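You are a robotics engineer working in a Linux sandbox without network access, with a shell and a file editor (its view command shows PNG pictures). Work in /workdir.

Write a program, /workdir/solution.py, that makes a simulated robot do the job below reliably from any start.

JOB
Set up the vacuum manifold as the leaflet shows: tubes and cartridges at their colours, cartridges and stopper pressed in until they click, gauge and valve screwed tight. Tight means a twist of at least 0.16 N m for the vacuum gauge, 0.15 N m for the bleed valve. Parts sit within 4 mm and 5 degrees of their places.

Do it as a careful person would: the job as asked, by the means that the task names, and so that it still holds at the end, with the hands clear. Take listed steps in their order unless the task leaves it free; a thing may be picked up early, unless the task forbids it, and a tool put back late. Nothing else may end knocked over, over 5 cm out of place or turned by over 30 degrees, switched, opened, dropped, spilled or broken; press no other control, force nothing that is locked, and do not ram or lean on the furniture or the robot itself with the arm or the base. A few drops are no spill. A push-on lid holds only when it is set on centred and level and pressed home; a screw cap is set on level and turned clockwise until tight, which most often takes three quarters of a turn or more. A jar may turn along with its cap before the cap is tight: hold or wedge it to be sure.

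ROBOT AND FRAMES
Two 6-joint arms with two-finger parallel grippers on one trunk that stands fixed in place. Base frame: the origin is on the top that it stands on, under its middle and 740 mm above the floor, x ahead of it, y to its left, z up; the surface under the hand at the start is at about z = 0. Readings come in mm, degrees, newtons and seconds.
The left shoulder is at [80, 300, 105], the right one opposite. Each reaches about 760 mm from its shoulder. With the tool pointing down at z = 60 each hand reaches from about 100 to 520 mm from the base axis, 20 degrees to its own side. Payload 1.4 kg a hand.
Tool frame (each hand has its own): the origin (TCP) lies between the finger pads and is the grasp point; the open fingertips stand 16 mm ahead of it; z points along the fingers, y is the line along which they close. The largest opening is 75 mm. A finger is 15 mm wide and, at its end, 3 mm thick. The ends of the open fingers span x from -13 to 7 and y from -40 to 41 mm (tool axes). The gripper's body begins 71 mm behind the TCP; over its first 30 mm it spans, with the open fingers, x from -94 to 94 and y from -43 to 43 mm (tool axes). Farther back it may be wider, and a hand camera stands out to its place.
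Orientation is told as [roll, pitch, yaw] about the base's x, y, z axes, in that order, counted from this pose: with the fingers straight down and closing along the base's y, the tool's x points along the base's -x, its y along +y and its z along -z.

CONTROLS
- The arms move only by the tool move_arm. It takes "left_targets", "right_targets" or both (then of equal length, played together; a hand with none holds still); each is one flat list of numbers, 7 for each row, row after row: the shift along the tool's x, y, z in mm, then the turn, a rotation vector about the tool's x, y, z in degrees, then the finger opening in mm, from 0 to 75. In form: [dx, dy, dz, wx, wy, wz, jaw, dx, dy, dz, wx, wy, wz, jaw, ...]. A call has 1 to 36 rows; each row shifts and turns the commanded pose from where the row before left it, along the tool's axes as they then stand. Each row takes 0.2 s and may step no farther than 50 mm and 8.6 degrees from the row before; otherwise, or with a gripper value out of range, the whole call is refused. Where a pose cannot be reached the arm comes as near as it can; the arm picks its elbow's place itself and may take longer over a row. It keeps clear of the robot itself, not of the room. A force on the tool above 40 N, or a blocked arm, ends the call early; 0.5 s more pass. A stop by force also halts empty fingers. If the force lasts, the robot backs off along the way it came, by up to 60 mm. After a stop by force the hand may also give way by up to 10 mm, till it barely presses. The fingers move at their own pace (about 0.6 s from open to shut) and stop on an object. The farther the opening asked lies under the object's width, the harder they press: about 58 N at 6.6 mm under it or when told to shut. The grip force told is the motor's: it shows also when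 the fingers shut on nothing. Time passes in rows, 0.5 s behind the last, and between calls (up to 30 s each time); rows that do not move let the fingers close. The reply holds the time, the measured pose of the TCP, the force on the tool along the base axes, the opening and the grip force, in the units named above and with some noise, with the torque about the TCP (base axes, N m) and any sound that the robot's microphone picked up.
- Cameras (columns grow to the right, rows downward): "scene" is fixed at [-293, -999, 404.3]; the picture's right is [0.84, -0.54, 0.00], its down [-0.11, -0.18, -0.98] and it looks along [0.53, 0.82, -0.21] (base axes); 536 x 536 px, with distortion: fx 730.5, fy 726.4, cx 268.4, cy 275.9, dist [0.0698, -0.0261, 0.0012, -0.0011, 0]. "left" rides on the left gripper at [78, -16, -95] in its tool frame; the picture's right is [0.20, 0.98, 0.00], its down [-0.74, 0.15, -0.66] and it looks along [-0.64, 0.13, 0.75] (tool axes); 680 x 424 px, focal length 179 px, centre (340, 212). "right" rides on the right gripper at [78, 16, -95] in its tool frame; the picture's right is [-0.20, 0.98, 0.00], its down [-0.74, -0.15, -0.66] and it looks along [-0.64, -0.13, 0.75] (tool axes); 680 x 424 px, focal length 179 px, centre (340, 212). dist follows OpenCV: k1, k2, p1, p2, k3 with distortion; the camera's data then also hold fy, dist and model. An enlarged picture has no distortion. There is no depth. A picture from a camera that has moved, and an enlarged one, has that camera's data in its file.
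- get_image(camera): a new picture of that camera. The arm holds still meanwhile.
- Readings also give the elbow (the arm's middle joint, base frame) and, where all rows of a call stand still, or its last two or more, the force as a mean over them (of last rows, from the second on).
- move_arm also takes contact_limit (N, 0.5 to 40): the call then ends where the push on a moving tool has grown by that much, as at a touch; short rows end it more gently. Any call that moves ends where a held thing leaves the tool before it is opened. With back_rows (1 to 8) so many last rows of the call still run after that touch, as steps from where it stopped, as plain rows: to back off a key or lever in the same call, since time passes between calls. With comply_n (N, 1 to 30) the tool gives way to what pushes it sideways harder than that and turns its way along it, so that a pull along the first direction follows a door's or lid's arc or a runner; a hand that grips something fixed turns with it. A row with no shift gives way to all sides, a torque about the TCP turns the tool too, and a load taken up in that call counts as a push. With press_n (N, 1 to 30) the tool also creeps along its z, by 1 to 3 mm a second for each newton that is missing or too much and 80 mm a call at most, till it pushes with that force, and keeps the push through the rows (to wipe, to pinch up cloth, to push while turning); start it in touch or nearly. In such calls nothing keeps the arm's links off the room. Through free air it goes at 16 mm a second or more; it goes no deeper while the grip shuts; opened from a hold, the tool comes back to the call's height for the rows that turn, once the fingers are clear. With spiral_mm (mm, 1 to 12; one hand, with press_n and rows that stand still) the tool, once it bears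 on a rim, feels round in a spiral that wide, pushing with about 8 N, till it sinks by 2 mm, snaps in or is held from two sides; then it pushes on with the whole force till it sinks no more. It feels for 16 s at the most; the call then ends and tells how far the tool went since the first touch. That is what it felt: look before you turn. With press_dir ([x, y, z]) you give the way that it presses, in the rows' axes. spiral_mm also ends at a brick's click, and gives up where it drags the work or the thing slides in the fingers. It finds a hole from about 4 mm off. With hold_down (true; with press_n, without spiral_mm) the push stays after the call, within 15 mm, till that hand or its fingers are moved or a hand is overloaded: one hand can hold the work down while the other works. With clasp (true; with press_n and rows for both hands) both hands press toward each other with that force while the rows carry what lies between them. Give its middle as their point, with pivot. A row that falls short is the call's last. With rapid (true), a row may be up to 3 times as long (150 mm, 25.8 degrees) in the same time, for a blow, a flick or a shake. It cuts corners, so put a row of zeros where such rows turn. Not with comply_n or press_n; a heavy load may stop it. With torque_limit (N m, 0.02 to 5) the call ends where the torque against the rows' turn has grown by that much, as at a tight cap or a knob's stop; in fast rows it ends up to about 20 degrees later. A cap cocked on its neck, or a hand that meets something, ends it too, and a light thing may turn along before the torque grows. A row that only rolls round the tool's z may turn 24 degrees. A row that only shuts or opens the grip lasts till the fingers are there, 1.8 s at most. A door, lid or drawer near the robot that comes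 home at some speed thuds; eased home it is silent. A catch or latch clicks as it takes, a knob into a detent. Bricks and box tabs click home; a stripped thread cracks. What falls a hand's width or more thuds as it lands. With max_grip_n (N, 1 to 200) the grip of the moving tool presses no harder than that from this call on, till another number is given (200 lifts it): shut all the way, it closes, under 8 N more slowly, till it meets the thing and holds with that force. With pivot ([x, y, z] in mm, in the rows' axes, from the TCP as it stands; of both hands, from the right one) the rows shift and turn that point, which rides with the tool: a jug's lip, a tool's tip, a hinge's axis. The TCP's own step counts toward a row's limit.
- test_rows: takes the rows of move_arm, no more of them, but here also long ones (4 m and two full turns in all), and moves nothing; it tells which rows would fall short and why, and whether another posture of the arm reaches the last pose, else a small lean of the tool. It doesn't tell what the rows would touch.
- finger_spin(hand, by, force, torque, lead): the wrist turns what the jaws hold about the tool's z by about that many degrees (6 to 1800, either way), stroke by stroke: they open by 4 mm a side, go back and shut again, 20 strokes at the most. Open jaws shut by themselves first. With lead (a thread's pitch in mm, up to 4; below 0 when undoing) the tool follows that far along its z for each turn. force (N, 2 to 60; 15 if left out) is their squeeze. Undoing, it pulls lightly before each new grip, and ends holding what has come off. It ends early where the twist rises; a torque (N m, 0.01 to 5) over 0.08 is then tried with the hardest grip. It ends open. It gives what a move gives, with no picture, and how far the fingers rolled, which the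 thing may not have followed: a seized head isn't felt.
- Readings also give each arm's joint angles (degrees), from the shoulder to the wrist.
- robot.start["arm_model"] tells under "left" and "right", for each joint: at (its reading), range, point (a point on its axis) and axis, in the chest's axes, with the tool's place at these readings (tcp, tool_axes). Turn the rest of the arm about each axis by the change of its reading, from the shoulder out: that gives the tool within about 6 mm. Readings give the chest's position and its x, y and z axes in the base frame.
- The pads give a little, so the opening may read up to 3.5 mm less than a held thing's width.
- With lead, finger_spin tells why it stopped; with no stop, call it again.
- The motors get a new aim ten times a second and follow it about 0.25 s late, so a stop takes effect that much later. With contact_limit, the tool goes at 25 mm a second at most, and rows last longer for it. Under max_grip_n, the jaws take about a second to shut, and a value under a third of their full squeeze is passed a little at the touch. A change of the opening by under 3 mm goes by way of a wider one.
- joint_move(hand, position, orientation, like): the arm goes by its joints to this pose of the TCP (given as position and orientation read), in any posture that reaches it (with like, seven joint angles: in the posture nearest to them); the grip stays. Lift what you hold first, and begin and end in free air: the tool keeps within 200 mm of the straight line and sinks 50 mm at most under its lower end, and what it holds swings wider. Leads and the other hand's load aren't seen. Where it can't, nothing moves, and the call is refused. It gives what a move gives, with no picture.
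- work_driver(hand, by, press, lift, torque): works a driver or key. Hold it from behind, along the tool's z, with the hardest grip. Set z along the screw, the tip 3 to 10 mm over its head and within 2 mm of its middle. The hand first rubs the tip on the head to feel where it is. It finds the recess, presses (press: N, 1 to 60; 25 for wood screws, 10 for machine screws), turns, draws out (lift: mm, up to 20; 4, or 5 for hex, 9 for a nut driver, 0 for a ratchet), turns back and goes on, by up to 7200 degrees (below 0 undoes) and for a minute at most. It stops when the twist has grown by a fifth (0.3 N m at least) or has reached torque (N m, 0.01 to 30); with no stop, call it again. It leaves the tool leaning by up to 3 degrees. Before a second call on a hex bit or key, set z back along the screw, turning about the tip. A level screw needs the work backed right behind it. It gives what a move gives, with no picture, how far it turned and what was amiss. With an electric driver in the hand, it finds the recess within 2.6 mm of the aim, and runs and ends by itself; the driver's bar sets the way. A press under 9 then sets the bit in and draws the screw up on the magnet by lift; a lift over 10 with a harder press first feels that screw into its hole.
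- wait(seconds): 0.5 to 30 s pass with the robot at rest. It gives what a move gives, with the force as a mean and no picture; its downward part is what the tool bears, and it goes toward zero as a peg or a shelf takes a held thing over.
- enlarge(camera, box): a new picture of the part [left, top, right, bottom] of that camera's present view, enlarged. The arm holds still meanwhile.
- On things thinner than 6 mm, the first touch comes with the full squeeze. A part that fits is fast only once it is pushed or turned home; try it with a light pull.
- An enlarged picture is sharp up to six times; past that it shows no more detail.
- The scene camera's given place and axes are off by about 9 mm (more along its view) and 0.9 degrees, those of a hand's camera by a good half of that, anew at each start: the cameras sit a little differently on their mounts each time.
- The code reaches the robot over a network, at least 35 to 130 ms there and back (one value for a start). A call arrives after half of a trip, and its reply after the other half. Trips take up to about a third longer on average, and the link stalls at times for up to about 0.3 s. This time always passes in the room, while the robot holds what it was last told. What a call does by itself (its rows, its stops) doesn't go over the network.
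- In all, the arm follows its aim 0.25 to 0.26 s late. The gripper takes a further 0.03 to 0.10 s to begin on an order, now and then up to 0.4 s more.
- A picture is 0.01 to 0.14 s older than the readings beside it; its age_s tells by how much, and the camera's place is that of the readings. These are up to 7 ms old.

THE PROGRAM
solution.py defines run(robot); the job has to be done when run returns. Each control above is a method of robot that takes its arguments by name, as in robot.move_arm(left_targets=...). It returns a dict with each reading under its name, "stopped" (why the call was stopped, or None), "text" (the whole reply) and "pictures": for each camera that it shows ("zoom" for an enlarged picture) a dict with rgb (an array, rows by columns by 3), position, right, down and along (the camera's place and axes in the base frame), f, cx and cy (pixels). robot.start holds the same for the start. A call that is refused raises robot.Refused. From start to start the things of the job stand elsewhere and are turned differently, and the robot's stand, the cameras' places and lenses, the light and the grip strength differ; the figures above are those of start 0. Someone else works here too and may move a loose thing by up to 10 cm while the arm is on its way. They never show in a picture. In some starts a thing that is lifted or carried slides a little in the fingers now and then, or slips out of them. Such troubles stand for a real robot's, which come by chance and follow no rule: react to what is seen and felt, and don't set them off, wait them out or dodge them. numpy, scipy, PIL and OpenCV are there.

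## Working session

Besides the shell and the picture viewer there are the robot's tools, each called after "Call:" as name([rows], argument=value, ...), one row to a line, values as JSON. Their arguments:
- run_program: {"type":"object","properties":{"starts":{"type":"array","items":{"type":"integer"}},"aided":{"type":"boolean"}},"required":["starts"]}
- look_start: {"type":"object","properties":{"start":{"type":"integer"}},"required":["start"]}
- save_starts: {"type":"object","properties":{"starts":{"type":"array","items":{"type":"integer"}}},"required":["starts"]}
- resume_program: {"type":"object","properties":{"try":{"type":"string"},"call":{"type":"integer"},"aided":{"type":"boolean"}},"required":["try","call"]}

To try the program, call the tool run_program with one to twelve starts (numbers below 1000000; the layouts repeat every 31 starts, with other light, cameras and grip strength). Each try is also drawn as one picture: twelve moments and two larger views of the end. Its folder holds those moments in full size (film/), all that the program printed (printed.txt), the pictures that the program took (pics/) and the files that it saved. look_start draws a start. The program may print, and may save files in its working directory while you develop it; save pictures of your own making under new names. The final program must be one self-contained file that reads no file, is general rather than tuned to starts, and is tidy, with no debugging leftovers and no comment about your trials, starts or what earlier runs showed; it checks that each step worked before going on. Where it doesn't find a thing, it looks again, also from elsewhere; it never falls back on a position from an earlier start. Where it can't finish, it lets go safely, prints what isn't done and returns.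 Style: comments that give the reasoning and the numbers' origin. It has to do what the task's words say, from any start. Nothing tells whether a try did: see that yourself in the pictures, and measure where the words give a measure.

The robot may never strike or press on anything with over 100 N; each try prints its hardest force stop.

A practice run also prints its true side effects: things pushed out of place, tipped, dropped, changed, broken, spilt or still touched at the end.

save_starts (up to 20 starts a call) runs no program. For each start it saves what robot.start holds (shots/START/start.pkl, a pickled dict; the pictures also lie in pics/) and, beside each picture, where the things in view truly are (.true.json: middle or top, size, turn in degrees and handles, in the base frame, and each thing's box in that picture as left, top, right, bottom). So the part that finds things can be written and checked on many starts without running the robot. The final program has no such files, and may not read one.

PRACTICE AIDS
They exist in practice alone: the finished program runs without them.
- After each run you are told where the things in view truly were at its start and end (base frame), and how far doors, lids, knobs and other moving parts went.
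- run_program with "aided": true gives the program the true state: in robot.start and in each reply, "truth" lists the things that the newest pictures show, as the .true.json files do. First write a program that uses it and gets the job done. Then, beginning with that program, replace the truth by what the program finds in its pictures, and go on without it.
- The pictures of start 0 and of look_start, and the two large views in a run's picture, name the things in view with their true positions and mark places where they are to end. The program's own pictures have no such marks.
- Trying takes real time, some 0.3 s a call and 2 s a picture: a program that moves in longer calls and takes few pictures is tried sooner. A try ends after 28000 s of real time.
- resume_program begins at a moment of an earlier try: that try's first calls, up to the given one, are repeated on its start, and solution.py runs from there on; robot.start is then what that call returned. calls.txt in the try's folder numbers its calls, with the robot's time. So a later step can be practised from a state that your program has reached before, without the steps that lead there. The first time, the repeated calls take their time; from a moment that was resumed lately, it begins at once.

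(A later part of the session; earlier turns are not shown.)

Call:
run_program(starts=[44,17,19,35,37,38,41,12,3,45], aided=true)

```text
start 44: the program ran to its end; ended at 1840 s after 1237 calls; force stops 0; side effects: none; picture: runs/041_start44/film.png
truly, at the start (base frame, mm): collection rack middle [289.0, 416.0, 53.0], turned -59.0 degrees; manifold lid middle [457.0, 380.0, 22.0], turned -93.0 degrees; red collection tube middle [472.0, -152.0, 54.0], turned -96.0 degrees; stopcock middle [496.0, 9.0, 6.0], turned -90.0 degrees; yellow collection tube middle [463.0, -239.0, 54.0], turned -96.0 degrees; stopcock middle [504.0, -317.0, 6.0], turned 95.0 degrees; green collection tube middle [481.0, -64.0, 54.0], turned -96.0 degrees; stopcock middle [205.0, 91.0, 6.0], turned -77.0 degrees; blue collection tube middle [468.0, -196.0, 54.0], turned -96.0 degrees; stopcock middle [173.0, -237.0, 6.0], turned -90.0 degrees; purple collection tube middle [477.0, -108.0, 54.0], turned -96.0 degrees; red cartridge middle [420.0, -191.0, 42.0], turned 84.0 degrees; yellow cartridge middle [441.0, 20.0, 9.0], turned 172.0 degrees; green cartridge middle [415.0, -234.0, 42.0], turned 84.0 degrees; blue cartridge middle [366.0, -146.0, 9.0], turned -177.0 degrees; purple cartridge middle [425.0, -147.0, 42.0], turned 84.0 degrees
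truly, at the end (base frame, mm): collection rack middle [329.0, 109.0, 61.0], turned -90.0 degrees; manifold lid middle [328.0, 109.0, 138.0], turned -90.0 degrees; red collection tube middle [310.0, 193.0, 61.0], turned 0.0 degrees; stopcock middle [309.0, 160.0, 140.0], turned -90.0 degrees; yellow collection tube middle [310.0, 160.0, 61.0], turned -90.0 degrees; stopcock middle [309.0, 194.0, 140.0], turned -90.0 degrees; green collection tube middle [310.0, 126.0, 61.0], turned -50.0 degrees; stopcock middle [309.0, 58.0, 140.0], turned -90.0 degrees; blue collection tube middle [309.0, 91.0, 61.0], turned 10.0 degrees; stopcock middle [309.0, 92.0, 140.0], turned -91.0 degrees; purple collection tube middle [309.0, 58.0, 61.0], turned -30.0 degrees; stopcock middle [309.0, 126.0, 140.0], turned -91.0 degrees; red cartridge middle [309.0, 195.0, 194.0], turned 81.0 degrees; yellow cartridge middle [309.0, 160.0, 194.0], turned 109.0 degrees; green cartridge middle [309.0, 126.0, 194.0], turned 139.0 degrees; blue cartridge middle [309.0, 92.0, 194.0], turned 88.0 degrees
CHECKPOINT found call 192 cpu 52 
684 the stopcock does not go into its hole
930 the right arm has no clear way
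CHECKPOINT end call 1235 cpu 240 {'move_arm': (840, 2354, 5375), 'enlarge': (382, 539, 0), 'get_image': (13, 17, 0)}
not done: [] rss 291

start 17: the program ran to its end; ended at 1992 s after 1265 calls; force stops 0; side effects: none; picture: runs/041_start17/film.png
truly, at the start (base frame, mm): collection rack middle [97.0, 689.0, 53.0], turned -41.0 degrees; manifold lid middle [342.0, 791.0, 22.0], turned -100.0 degrees; red collection tube middle [420.0, 198.0, 54.0], turned -92.0 degrees; stopcock middle [383.0, 405.0, 6.0], turned -23.0 degrees; yellow collection tube middle [417.0, 110.0, 54.0], turned -92.0 degrees; stopcock middle [400.0, 461.0, 6.0], turned 101.0 degrees; green collection tube middle [422.0, 286.0, 54.0], turned -92.0 degrees; stopcock middle [149.0, 352.0, 6.0], turned -116.0 degrees; blue collection tube middle [418.0, 154.0, 54.0], turned -92.0 degrees; stopcock middle [220.0, 22.0, 6.0], turned -152.0 degrees; purple collection tube middle [421.0, 242.0, 54.0], turned -92.0 degrees; red cartridge middle [370.0, 156.0, 42.0], turned 88.0 degrees; yellow cartridge middle [362.0, 345.0, 9.0], turned -13.0 degrees; green cartridge middle [387.0, 43.0, 9.0], turned -35.0 degrees; blue cartridge middle [373.0, 244.0, 42.0], turned 88.0 degrees; purple cartridge middle [315.0, 216.0, 9.0], turned 147.0 degrees
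truly, at the end (base frame, mm): collection rack middle [279.0, 460.0, 61.0], turned -90.0 degrees; manifold lid middle [278.0, 460.0, 138.0], turned -90.0 degrees; red collection tube middle [260.0, 546.0, 61.0], turned 29.0 degrees; stopcock middle [259.0, 409.0, 140.0], turned -90.0 degrees; yellow collection tube middle [261.0, 511.0, 61.0], turned -21.0 degrees; stopcock middle [259.0, 477.0, 140.0], turned -89.0 degrees; green collection tube middle [261.0, 478.0, 61.0], turned -141.0 degrees; stopcock middle [259.0, 443.0, 140.0], turned -90.0 degrees; blue collection tube middle [261.0, 444.0, 61.0], turned -31.0 degrees; stopcock middle [259.0, 512.0, 140.0], turned -90.0 degrees; purple collection tube middle [260.0, 410.0, 61.0], turned -91.0 degrees; stopcock middle [259.0, 545.0, 140.0], turned -92.0 degrees; red cartridge middle [258.0, 545.0, 194.0], turned 148.0 degrees; green cartridge middle [259.0, 478.0, 194.0], turned 90.0 degrees; blue cartridge middle [259.0, 443.0, 194.0], turned 89.0 degrees; purple cartridge middle [258.0, 408.0, 194.0], turned 76.0 degrees
missing [('gauge', None)] []
CHECKPOINT found call 248 cpu 51 
522 the valve has moved
533 something holds the left hand back
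537 the valve has moved
541 the valve has moved
551 the valve slipped out of the fingers
559 the valve has moved
563 the valve has moved
853 the stopcock does not show where it was left
CHECKPOINT end call 1263 cpu 281 {'move_arm': (829, 2478, 5343), 'enlarge': (411, 573, 0), 'get_image': (23, 30, 0)}
not done: [] rss 374

start 19: the program ran to its end; ended at 1724 s after 1154 calls; force stops 0; side effects: none; picture: runs/041_start19/film.png
truly, at the start (base frame, mm): collection rack middle [260.0, 396.0, 53.0], turned 4.0 degrees; manifold lid middle [524.0, 470.0, 22.0], turned 178.0 degrees; red collection tube middle [461.0, -111.0, 54.0], turned -108.0 degrees; stopcock middle [363.0, -264.0, 6.0], turned 167.0 degrees; yellow collection tube middle [434.0, -195.0, 54.0], turned -108.0 degrees; stopcock middle [141.0, -185.0, 6.0], turned 57.0 degrees; green collection tube middle [487.0, -27.0, 54.0], turned -107.0 degrees; stopcock middle [142.0, 145.0, 6.0], turned -95.0 degrees; blue collection tube middle [448.0, -153.0, 54.0], turned -108.0 degrees; stopcock middle [289.0, -257.0, 6.0], turned -55.0 degrees; purple collection tube middle [474.0, -69.0, 54.0], turned -107.0 degrees; stopcock middle [271.0, 16.0, 6.0], turned -50.0 degrees; red cartridge middle [402.0, -139.0, 42.0], turned 72.0 degrees; yellow cartridge middle [442.0, -13.0, 42.0], turned 73.0 degrees; green cartridge middle [455.0, -275.0, 9.0], turned -67.0 degrees; blue cartridge middle [428.0, -55.0, 42.0], turned 73.0 degrees
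truly, at the end (base frame, mm): collection rack middle [325.0, 158.0, 61.0], turned -90.0 degrees; manifold lid middle [328.0, 160.0, 138.0], turned -90.0 degrees; red collection tube middle [307.0, 244.0, 61.0], turned -51.0 degrees; stopcock middle [309.0, 211.0, 140.0], turned -90.0 degrees; stopcock middle [309.0, 177.0, 140.0], turned -92.0 degrees; green collection tube middle [307.0, 175.0, 61.0], turned -70.0 degrees; stopcock middle [309.0, 109.0, 140.0], turned -88.0 degrees; stopcock middle [309.0, 143.0, 140.0], turned -90.0 degrees; stopcock middle [309.0, 245.0, 140.0], turned -90.0 degrees; red cartridge middle [309.0, 245.0, 194.0], turned 91.0 degrees; yellow cartridge middle [309.0, 211.0, 194.0], turned 51.0 degrees; green cartridge middle [309.0, 177.0, 194.0], turned 44.0 degrees; blue cartridge middle [309.0, 143.0, 194.0], turned 21.0 degrees; purple cartridge middle [309.0, 109.0, 194.0], turned 21.0 degrees; port stopper middle [309.0, 75.0, 136.0], turned 100.0 degrees; vacuum gauge middle [352.0, 236.0, 150.0], turned 110.0 degrees
CHECKPOINT found call 140 cpu 35 
CHECKPOINT end call 1152 cpu 214 {'move_arm': (788, 2245, 4704), 'enlarge': (351, 501, 0), 'get_image': (13, 17, 0)}
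not done: [] rss 291

start 35: the program ran to its end; ended at 1507 s after 992 calls; force stops 0; side effects: none; picture: runs/041_start35/film.png
truly, at the start (base frame, mm): collection rack middle [241.0, 400.0, 53.0], turned -129.0 degrees; manifold lid middle [431.0, 387.0, 22.0], turned -79.0 degrees; red collection tube middle [446.0, -170.0, 54.0], turned -90.0 degrees; stopcock middle [175.0, 177.0, 6.0], turned 147.0 degrees; yellow collection tube middle [446.0, -258.0, 54.0], turned -90.0 degrees; stopcock middle [157.0, -265.0, 6.0], turned -121.0 degrees; green collection tube middle [446.0, -82.0, 54.0], turned -90.0 degrees; stopcock middle [537.0, -165.0, 6.0], turned -15.0 degrees; blue collection tube middle [446.0, -214.0, 54.0], turned -90.0 degrees; purple collection tube middle [446.0, -126.0, 54.0], turned -90.0 degrees; red cartridge middle [398.0, -214.0, 42.0], turned 90.0 degrees; yellow cartridge middle [398.0, -82.0, 42.0], turned 90.0 degrees; green cartridge middle [412.0, -351.0, 9.0], turned -133.0 degrees; blue cartridge middle [355.0, -150.0, 9.0], turned 5.0 degrees; purple cartridge middle [398.0, -170.0, 42.0], turned 90.0 degrees; port stopper middle [253.0, -328.0, 8.0], turned -65.0 degrees
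truly, at the end (base frame, mm): collection rack middle [328.0, 108.0, 61.0], turned -89.0 degrees; manifold lid middle [328.0, 109.0, 138.0], turned -90.0 degrees; red collection tube middle [308.0, 194.0, 61.0], turned -9.0 degrees; stopcock middle [309.0, 194.0, 140.0], turned -89.0 degrees; yellow collection tube middle [309.0, 159.0, 61.0], turned -126.0 degrees; stopcock middle [309.0, 160.0, 140.0], turned -88.0 degrees; green collection tube middle [309.0, 124.0, 61.0], turned -50.0 degrees; stopcock middle [309.0, 126.0, 140.0], turned -90.0 degrees; blue collection tube middle [308.0, 91.0, 61.0], turned -56.0 degrees; stopcock middle [309.0, 92.0, 140.0], turned -90.0 degrees; purple collection tube middle [309.0, 58.0, 61.0], turned -32.0 degrees; stopcock middle [309.0, 58.0, 140.0], turned -88.0 degrees; red cartridge middle [309.0, 194.0, 194.0], turned 90.0 degrees; yellow cartridge middle [309.0, 160.0, 194.0], turned 33.0 degrees; green cartridge middle [309.0, 126.0, 194.0], turned 104.0 degrees; blue cartridge middle [307.0, 92.0, 194.0], turned 82.0 degrees
CHECKPOINT found call 150 cpu 37 
612 the stopcock does not show at its place
CHECKPOINT end call 990 cpu 174 {'move_arm': (655, 1912, 4142), 'enlarge': (322, 461, 0), 'get_image': (13, 18, 0)}
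not done: [] rss 291

start 37: the program ran to its end; ended at 1688 s after 1115 calls; force stops 0; side effects: none; picture: runs/041_start37/film.png
truly, at the start (base frame, mm): collection rack middle [195.0, 449.0, 53.0], turned 70.0 degrees; manifold lid middle [443.0, 391.0, 22.0], turned -89.0 degrees; red collection tube middle [446.0, -170.0, 54.0], turned -90.0 degrees; stopcock middle [295.0, 266.0, 6.0], turned -166.0 degrees; yellow collection tube middle [446.0, -258.0, 54.0], turned -90.0 degrees; stopcock middle [187.0, 267.0, 6.0], turned -97.0 degrees; green collection tube middle [446.0, -82.0, 54.0], turned -90.0 degrees; stopcock middle [566.0, -152.0, 6.0], turned 175.0 degrees; blue collection tube middle [446.0, -214.0, 54.0], turned -90.0 degrees; stopcock middle [348.0, -33.0, 6.0], turned 10.0 degrees; purple collection tube middle [446.0, -126.0, 54.0], turned -90.0 degrees; red cartridge middle [398.0, -214.0, 42.0], turned 90.0 degrees; yellow cartridge middle [473.0, 1.0, 9.0], turned -119.0 degrees; green cartridge middle [382.0, -343.0, 9.0], turned 39.0 degrees; blue cartridge middle [398.0, -126.0, 42.0], turned 90.0 degrees; purple cartridge middle [398.0, -170.0, 42.0], turned 90.0 degrees
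truly, at the end (base frame, mm): collection rack middle [327.0, 109.0, 61.0], turned -90.0 degrees; manifold lid middle [328.0, 110.0, 138.0], turned -90.0 degrees; red collection tube middle [308.0, 195.0, 61.0], turned 1.0 degrees; stopcock middle [308.0, 59.0, 140.0], turned -90.0 degrees; yellow collection tube middle [308.0, 161.0, 61.0], turned -50.0 degrees; stopcock middle [309.0, 195.0, 140.0], turned -90.0 degrees; green collection tube middle [309.0, 127.0, 61.0], turned -10.0 degrees; stopcock middle [309.0, 161.0, 140.0], turned -91.0 degrees; blue collection tube middle [308.0, 93.0, 61.0], turned 30.0 degrees; stopcock middle [309.0, 127.0, 140.0], turned -92.0 degrees; purple collection tube middle [309.0, 58.0, 61.0], turned -30.0 degrees; stopcock middle [308.0, 93.0, 140.0], turned -89.0 degrees; red cartridge middle [309.0, 195.0, 194.0], turned 90.0 degrees; yellow cartridge middle [307.0, 160.0, 194.0], turned 120.0 degrees; green cartridge middle [307.0, 127.0, 194.0], turned 53.0 degrees; blue cartridge middle [308.0, 93.0, 194.0], turned 110.0 degrees
CHECKPOINT found call 144 cpu 32 
568 the stopcock was missed by the fingers
CHECKPOINT end call 1112 cpu 221 {'move_arm': (763, 2206, 4729), 'enlarge': (336, 472, 0), 'get_image': (13, 17, 0)}
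not done: [] rss 291

start 38: the program ran to its end; ended at 1653 s after 1072 calls; force stops 0; side effects: none; picture: runs/041_start38/film.png
truly, at the start (base frame, mm): collection rack middle [148.0, 127.0, 53.0], turned 92.0 degrees; manifold lid middle [414.0, 250.0, 22.0], turned -33.0 degrees; red collection tube middle [477.0, -345.0, 54.0], turned -91.0 degrees; yellow collection tube middle [475.0, -433.0, 54.0], turned -91.0 degrees; stopcock middle [156.0, -238.0, 6.0], turned -106.0 degrees; green collection tube middle [478.0, -257.0, 54.0], turned -91.0 degrees; stopcock middle [107.0, -422.0, 6.0], turned 43.0 degrees; blue collection tube middle [476.0, -389.0, 54.0], turned -91.0 degrees; stopcock middle [99.0, -509.0, 6.0], turned 81.0 degrees; purple collection tube middle [477.0, -301.0, 54.0], turned -91.0 degrees; stopcock middle [436.0, -157.0, 6.0], turned -115.0 degrees; red cartridge middle [428.0, -388.0, 42.0], turned 89.0 degrees; yellow cartridge middle [363.0, -237.0, 9.0], turned -103.0 degrees; green cartridge middle [380.0, -519.0, 9.0], turned 22.0 degrees; blue cartridge middle [429.0, -300.0, 42.0], turned 89.0 degrees; purple cartridge middle [429.0, -344.0, 42.0], turned 89.0 degrees
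truly, at the end (base frame, mm): collection rack middle [327.0, -90.0, 61.0], turned -90.0 degrees; manifold lid middle [328.0, -90.0, 138.0], turned -90.0 degrees; stopcock middle [309.0, -72.0, 140.0], turned -90.0 degrees; stopcock middle [309.0, -4.0, 140.0], turned -90.0 degrees; stopcock middle [309.0, -140.0, 140.0], turned -89.0 degrees; stopcock middle [309.0, -106.0, 140.0], turned -91.0 degrees; stopcock middle [309.0, -39.0, 140.0], turned -90.0 degrees; red cartridge middle [309.0, -4.0, 194.0], turned 150.0 degrees; yellow cartridge middle [307.0, -39.0, 194.0], turned 146.0 degrees; green cartridge middle [307.0, -72.0, 195.0], turned 101.0 degrees; blue cartridge middle [309.0, -106.0, 194.0], turned 120.0 degrees; purple cartridge middle [309.0, -141.0, 194.0], turned 170.0 degrees; port stopper middle [309.0, -174.0, 136.0], turned 85.0 degrees; bleed valve middle [352.0, -166.0, 153.0], turned -118.0 degrees; fittings block middle [277.0, -370.0, 13.0], turned -90.0 degrees; cartridge block middle [453.0, -345.0, 19.0], turned -91.0 degrees
CHECKPOINT found call 133 cpu 34 
CHECKPOINT end call 1070 cpu 211 {'move_arm': (738, 2101, 4428), 'enlarge': (321, 466, 0), 'get_image': (11, 19, 0)}
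not done: [] rss 297

start 41: the program ran to its end; ended at 1995 s after 1286 calls; force stops 0; side effects: none; picture: runs/041_start41/film.png
truly, at the start (base frame, mm): collection rack middle [222.0, 436.0, 53.0], turned -1.0 degrees; manifold lid middle [431.0, 519.0, 22.0], turned 79.0 degrees; red collection tube middle [458.0, -169.0, 54.0], turned -86.0 degrees; stopcock middle [255.0, -50.0, 6.0], turned 106.0 degrees; yellow collection tube middle [464.0, -257.0, 54.0], turned -86.0 degrees; stopcock middle [461.0, -334.0, 6.0], turned 132.0 degrees; green collection tube middle [452.0, -81.0, 54.0], turned -86.0 degrees; stopcock middle [166.0, -280.0, 6.0], turned 93.0 degrees; blue collection tube middle [461.0, -213.0, 54.0], turned -86.0 degrees; stopcock middle [227.0, 122.0, 6.0], turned 76.0 degrees; purple collection tube middle [455.0, -125.0, 54.0], turned -86.0 degrees; stopcock middle [534.0, -214.0, 6.0], turned 27.0 degrees; red cartridge middle [413.0, -216.0, 42.0], turned 94.0 degrees; yellow cartridge middle [356.0, -85.0, 9.0], turned -176.0 degrees; green cartridge middle [379.0, -314.0, 9.0], turned -139.0 degrees; blue cartridge middle [407.0, -128.0, 42.0], turned 94.0 degrees
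truly, at the end (base frame, mm): collection rack middle [328.0, 108.0, 61.0], turned -89.0 degrees; manifold lid middle [328.0, 110.0, 138.0], turned -90.0 degrees; stopcock middle [309.0, 59.0, 140.0], turned -90.0 degrees; yellow collection tube middle [308.0, 159.0, 61.0], turned 21.0 degrees; stopcock middle [309.0, 161.0, 140.0], turned -91.0 degrees; green collection tube middle [308.0, 124.0, 61.0], turned -69.0 degrees; stopcock middle [309.0, 127.0, 140.0], turned -89.0 degrees; blue collection tube middle [309.0, 91.0, 61.0], turned 51.0 degrees; stopcock middle [309.0, 93.0, 140.0], turned -91.0 degrees; purple collection tube middle [309.0, 56.0, 61.0], turned -22.0 degrees; stopcock middle [309.0, 195.0, 140.0], turned -90.0 degrees; red cartridge middle [309.0, 195.0, 194.0], turned 99.0 degrees; yellow cartridge middle [308.0, 161.0, 194.0], turned 111.0 degrees; green cartridge middle [309.0, 127.0, 194.0], turned 105.0 degrees; blue cartridge middle [309.0, 93.0, 194.0], turned 111.0 degrees; purple cartridge middle [309.0, 59.0, 194.0], turned 94.0 degrees
missing [('gauge', None), ('stopper', None)] []
CHECKPOINT found call 269 cpu 65 
843 the stopcock does not show at its place
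1277 the stopper does not show at its place
CHECKPOINT end call 1284 cpu 267 {'move_arm': (833, 2431, 5900), 'enlarge': (428, 560, 0), 'get_image': (23, 28, 0)}
not done: [] rss 339

start 12: the program ran to its end; ended at 1780 s after 1178 calls; force stops 0; side effects: none; picture: runs/041_start12/film.png
truly, at the start (base frame, mm): collection rack middle [203.0, 409.0, 53.0], turned -113.0 degrees; manifold lid middle [436.0, 430.0, 22.0], turned -109.0 degrees; red collection tube middle [446.0, -170.0, 54.0], turned -90.0 degrees; stopcock middle [366.0, -366.0, 6.0], turned -49.0 degrees; yellow collection tube middle [446.0, -258.0, 54.0], turned -90.0 degrees; stopcock middle [95.0, -112.0, 6.0], turned 131.0 degrees; green collection tube middle [446.0, -82.0, 54.0], turned -90.0 degrees; stopcock middle [540.0, -202.0, 6.0], turned -151.0 degrees; blue collection tube middle [446.0, -214.0, 54.0], turned -90.0 degrees; stopcock middle [174.0, -20.0, 6.0], turned -89.0 degrees; purple collection tube middle [446.0, -126.0, 54.0], turned -90.0 degrees; stopcock middle [142.0, -339.0, 6.0], turned 56.0 degrees; red cartridge middle [398.0, -214.0, 42.0], turned 90.0 degrees; yellow cartridge middle [463.0, 7.0, 9.0], turned -47.0 degrees; green cartridge middle [398.0, -258.0, 42.0], turned 90.0 degrees; blue cartridge middle [398.0, -126.0, 42.0], turned 90.0 degrees
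truly, at the end (base frame, mm): collection rack middle [326.0, 108.0, 61.0], turned -89.0 degrees; manifold lid middle [328.0, 110.0, 138.0], turned -90.0 degrees; red collection tube middle [307.0, 193.0, 61.0], turned -23.0 degrees; stopcock middle [309.0, 59.0, 140.0], turned -91.0 degrees; yellow collection tube middle [306.0, 158.0, 61.0], turned -51.0 degrees; stopcock middle [309.0, 161.0, 140.0], turned -91.0 degrees; stopcock middle [309.0, 93.0, 140.0], turned -91.0 degrees; stopcock middle [309.0, 127.0, 140.0], turned -90.0 degrees; stopcock middle [309.0, 195.0, 140.0], turned -90.0 degrees; red cartridge middle [308.0, 196.0, 194.0], turned 91.0 degrees; yellow cartridge middle [307.0, 159.0, 194.0], turned 84.0 degrees; green cartridge middle [309.0, 126.0, 194.0], turned 130.0 degrees; blue cartridge middle [309.0, 93.0, 194.0], turned 51.0 degrees; purple cartridge middle [309.0, 58.0, 194.0], turned 150.0 degrees; port stopper middle [309.0, 25.0, 136.0], turned 108.0 degrees; vacuum gauge middle [352.0, 186.0, 150.0], turned 42.0 degrees
CHECKPOINT found call 172 cpu 54 
615 the stopcock does not show at its place
906 the stopper does not show where it was left
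958 the stopcock does not show where it was left
CHECKPOINT end call 1176 cpu 242 {'move_arm': (746, 2239, 5207), 'enlarge': (407, 584, 0), 'get_image': (23, 31, 0)}
not done: [] rss 293

start 3: the program ran to its end; ended at 1883 s after 1353 calls; force stops 0; side effects: none; picture: runs/041_start3/film.png
truly, at the start (base frame, mm): collection rack middle [187.0, 524.0, 53.0], turned -135.0 degrees; manifold lid middle [404.0, 504.0, 22.0], turned -97.0 degrees; red collection tube middle [487.0, 14.0, 54.0], turned -95.0 degrees; stopcock middle [476.0, 272.0, 6.0], turned 158.0 degrees; yellow collection tube middle [479.0, -73.0, 54.0], turned -95.0 degrees; stopcock middle [113.0, 77.0, 6.0], turned -130.0 degrees; green collection tube middle [495.0, 102.0, 54.0], turned -95.0 degrees; stopcock middle [586.0, -144.0, 6.0], turned 44.0 degrees; blue collection tube middle [483.0, -29.0, 54.0], turned -95.0 degrees; purple collection tube middle [491.0, 58.0, 54.0], turned -95.0 degrees; stopcock middle [489.0, -168.0, 6.0], turned 14.0 degrees; red cartridge middle [362.0, -119.0, 9.0], turned -26.0 degrees; yellow cartridge middle [353.0, 22.0, 9.0], turned 163.0 degrees; green cartridge middle [352.0, -250.0, 9.0], turned 141.0 degrees; blue cartridge middle [444.0, 63.0, 42.0], turned 85.0 degrees; purple cartridge middle [382.0, 54.0, 9.0], turned 22.0 degrees
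truly, at the end (base frame, mm): collection rack middle [327.0, 208.0, 61.0], turned -90.0 degrees; manifold lid middle [328.0, 211.0, 138.0], turned -90.0 degrees; red collection tube middle [308.0, 293.0, 61.0], turned -101.0 degrees; stopcock middle [308.0, 194.0, 140.0], turned -89.0 degrees; yellow collection tube middle [308.0, 259.0, 61.0], turned -70.0 degrees; stopcock middle [308.0, 228.0, 140.0], turned -89.0 degrees; green collection tube middle [308.0, 225.0, 61.0], turned -31.0 degrees; stopcock middle [308.0, 262.0, 140.0], turned -92.0 degrees; blue collection tube middle [308.0, 191.0, 61.0], turned -58.0 degrees; stopcock middle [308.0, 295.0, 140.0], turned -89.0 degrees; purple collection tube middle [309.0, 156.0, 61.0], turned -99.0 degrees; stopcock middle [309.0, 159.0, 140.0], turned -91.0 degrees; red cartridge middle [306.0, 295.0, 194.0], turned 77.0 degrees; yellow cartridge middle [308.0, 261.0, 194.0], turned 64.0 degrees; green cartridge middle [308.0, 227.0, 194.0], turned 100.0 degrees; blue cartridge middle [308.0, 194.0, 194.0], turned 30.0 degrees
CHECKPOINT found call 141 cpu 36 
962 the yellow cartridge does not show where it was left
1103 the red cartridge does not go into its hole
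1263 the stopcock does not show at its place
1274 the green cartridge does not show at its place
CHECKPOINT end call 1351 cpu 250 {'move_arm': (920, 2687, 5183), 'enlarge': (418, 567, 0), 'get_image': (13, 18, 0)}
not done: [] rss 292

start 45: the program ran to its end; ended at 1772 s after 1113 calls; force stops 0; side effects: none; picture: runs/041_start45/film.png
truly, at the start (base frame, mm): collection rack middle [91.0, 666.0, 53.0], turned -25.0 degrees; manifold lid middle [329.0, 722.0, 22.0], turned -80.0 degrees; red collection tube middle [429.0, 278.0, 54.0], turned -85.0 degrees; stopcock middle [140.0, 531.0, 6.0], turned 140.0 degrees; yellow collection tube middle [437.0, 191.0, 54.0], turned -85.0 degrees; green collection tube middle [422.0, 366.0, 54.0], turned -85.0 degrees; stopcock middle [150.0, 223.0, 6.0], turned -102.0 degrees; blue collection tube middle [433.0, 235.0, 54.0], turned -85.0 degrees; stopcock middle [309.0, 279.0, 6.0], turned 40.0 degrees; purple collection tube middle [426.0, 322.0, 54.0], turned -85.0 degrees; stopcock middle [153.0, 330.0, 6.0], turned -2.0 degrees; red cartridge middle [305.0, 118.0, 9.0], turned -171.0 degrees; yellow cartridge middle [374.0, 362.0, 42.0], turned 95.0 degrees; green cartridge middle [444.0, 92.0, 9.0], turned -51.0 degrees; blue cartridge middle [378.0, 318.0, 42.0], turned 95.0 degrees; purple cartridge middle [381.0, 274.0, 42.0], turned 95.0 degrees
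truly, at the end (base frame, mm): collection rack middle [277.0, 461.0, 61.0], turned -90.0 degrees; manifold lid middle [278.0, 461.0, 138.0], turned -90.0 degrees; red collection tube middle [258.0, 545.0, 61.0], turned 11.0 degrees; stopcock middle [259.0, 478.0, 140.0], turned -89.0 degrees; yellow collection tube middle [258.0, 512.0, 61.0], turned -22.0 degrees; stopcock middle [260.0, 444.0, 140.0], turned -90.0 degrees; green collection tube middle [258.0, 477.0, 61.0], turned -130.0 degrees; stopcock middle [260.0, 512.0, 140.0], turned -90.0 degrees; blue collection tube middle [258.0, 444.0, 61.0], turned -30.0 degrees; stopcock middle [260.0, 546.0, 140.0], turned -89.0 degrees; purple collection tube middle [258.0, 409.0, 61.0], turned -129.0 degrees; stopcock middle [259.0, 410.0, 140.0], turned -90.0 degrees; red cartridge middle [259.0, 546.0, 194.0], turned 91.0 degrees; yellow cartridge middle [260.0, 512.0, 194.0], turned 60.0 degrees; green cartridge middle [257.0, 478.0, 195.0], turned 91.0 degrees; blue cartridge middle [259.0, 444.0, 194.0], turned 111.0 degrees
CHECKPOINT found call 193 cpu 52 
196 the rack does not show at its place
765 the stopcock was missed by the fingers
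828 no grip takes the stopper
836 the left arm was stopped: stopped in row 2 (left hand): the arm was blocked (forearm on something outside); the commanded pose is now the measured one
837 SKIP no grip takes the stopper [ 441. -256.    7.]
845 the left arm was stopped: stopped in row 1 (left hand): the arm was blocked (forearm on something outside); the commanded pose is now the measured one
867 the stopcock has moved
1080 the valve does not show at its place
1102 the stopcock does not show at its place
CHECKPOINT end call 1111 cpu 237 {'move_arm': (742, 2192, 4918), 'enlarge': (356, 507, 0), 'get_image': (13, 18, 0)}
not done: [] rss 289
```

```bash
cd /workdir; cat dev/say.py; python3 dev/say.py 041_start45 820 870 | cut -c1-200 | head -90
```

```text
import sys,re
out=[];last=False
for l in open(f'/workdir/runs/{sys.argv[1]}/say.txt'):
    l=l.rstrip(); n=int(re.match(r'\[(\d+)\]',l).group(1))
    if len(sys.argv)>2 and n<int(sys.argv[2]): continue
    if len(sys.argv)>3 and n>int(sys.argv[3]): break
    if ' step ' in l:
        s=re.sub(r'\s+',' ',l.split('step')[1]).replace('[ ','[').replace(' ]',']')
        if last: out[-1]+=s
        else: out.append(f'[{n}] steps'+s)
        last=True
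    else: out.append(re.sub(r' +',' ',l)[:260]); last=False
print('\n'.join(out))
[820] steps [-1.5 0.2 0.5] [0.3 0.3 1.1] [0.5 -0.9 -0.1]
[823] closed 11.9 of 13 grip 59.8
[827] fit 267 lid g0.99 n402 p0.00 [268.6 463.8 115.1]
[827] residual 1.8
[828] lever [2.6 0. ] yaw -89.0
[828] fit 268 stopcock g0.78 n178 p0.90 [250.3 446.2 114. ]
[828] moved by [-0.3 -0. 0.1] tilt 0.2
[828] left stopcock [-0.2 0.2 0.1]
[828] CHECKPOINT c828
[828] askew -0.2
[828] CHECKPOINT c828
[828] TROUBLE no grip takes the stopper
[828] CHECKPOINT c828
[828] plan stopcock 14.6 hops 2 left slant 0 w 0 16.0 first 5.5
[830] steps [-0.4 -1.1 -0.1]
[831] lever [ 3.2 -1.8] yaw -3.8
[831] fit 269 stopcock g0.97 n227 p0.98 [146.4 354.1 7.3]
[831] moved by [ 0.5 -1.8 0.3] tilt 0.3
[832] steps [-0.1 0.3 -0.5] [-0.2 -0.2 -1.] [0.6 0.8 1.7] [2.2 2.9 1.4]
[836] [1391s l ] F [-0.8 -6.5 14. ] T [0.04, -0.01, 0.03] e [3.6 6.7 8.1] [ 2.2 -1.3 -0. ] w 15.8 the left forearm leant on something, up to 47 N | hardest press of base, trunk or arm so far: 47 N | s
[836] TROUBLE the left arm was stopped: stopped in row 2 (left hand): the arm was blocked (forearm on something outside); the commanded pose is now the measured one
[837] CHECKPOINT c837
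[837] CHECKPOINT skip837
[837] plan stopcock 17.0 hops 2 left slant 0 w 0 18.0 first 8.1
[839] lever [ 3.2 -1.8] yaw -8.1
[839] fit 270 stopcock g0.97 n233 p0.98 [146.1 354.2 7.1]
[839] moved by [-0.2 0.1 -0.2] tilt 0.8
[840] steps [-0.9 -1.2 1.4] [-0.3 -0.4 -0.4] [-0.4 0.5 0.5] [1.6 2.7 -0.] [1.9 4. 0.3]
[845] [1414s l ] F [-3.4 0.7 7.7] T [-0.01, -0.04, 0.02] e [ 5.1 10. 3.7] [ 3.5 -2.1 0.5] w 17.6 the left forearm leant on something, up to 46 N | hardest press of base, trunk or arm so far: 47 N | st
[845] TROUBLE the left arm was stopped: stopped in row 1 (left hand): the arm was blocked (forearm on something outside); the commanded pose is now the measured one
[846] CHECKPOINT c846
[846] plan stopcock 18.0 hops 2 right slant 0 w 0 24.0 first 8.4
[849] lever [ 0. -1.4] yaw -2.7
[849] fit 271 stopcock g0.88 n201 p0.87 [147.8 362.5 8.8]
[849] moved by [1.6 8.3 1.7] tilt 1.0
[850] steps [0.7 -1.4 0.6] [-0.4 -1.4 -0.3] [0.7 2.3 -0.8] [0.1 1.2 1.9] [-0. 1.7 3.6] [0.3 1.5 0.1]
[856] closed 11.0 of 0 grip 28.3
[859] steps [-0.6 -1.7 0.9] [1.3 1. 1.3] [2.3 2.6 3.]
[864] lever [ 2.6 -1.4] yaw -39.3
[864] fit 272 stopcock g0.88 n191 p0.93 [392. 115. 10.6]
[864] moved by [ 4.6 5.5 -1.9] tilt 2.9
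[864] left stopcock [6.9 8.1 4.1]
[864] CHECKPOINT c864
[864] plan stopcock 3.6 hops 1 left slant -50 w 22 31.0 first 0.9
[867] lever [ 2.6 -1.4] yaw -37.0
[867] fit 273 stopcock g0.89 n208 p0.93 [384.4 108.9 6.9]
[867] moved by [-7.7 -6.1 -3.7] tilt 0.4
[867] TROUBLE the stopcock has moved
[867] CHECKPOINT c867
[867] plan stopcock 4.9 hops 1 left slant 62 w 22 31.0 first 0.5
[869] lever [ 3.2 -1.8] yaw -37.5
[869] fit 274 stopcock g0.96 n195 p1.00 [385.6 111.2 7.1]
[869] moved by [1.3 2.3 0.2] tilt 0.1
[870] steps [0.3 1.2 0.1]
```

View /workdir/runs/041_start45/film.png

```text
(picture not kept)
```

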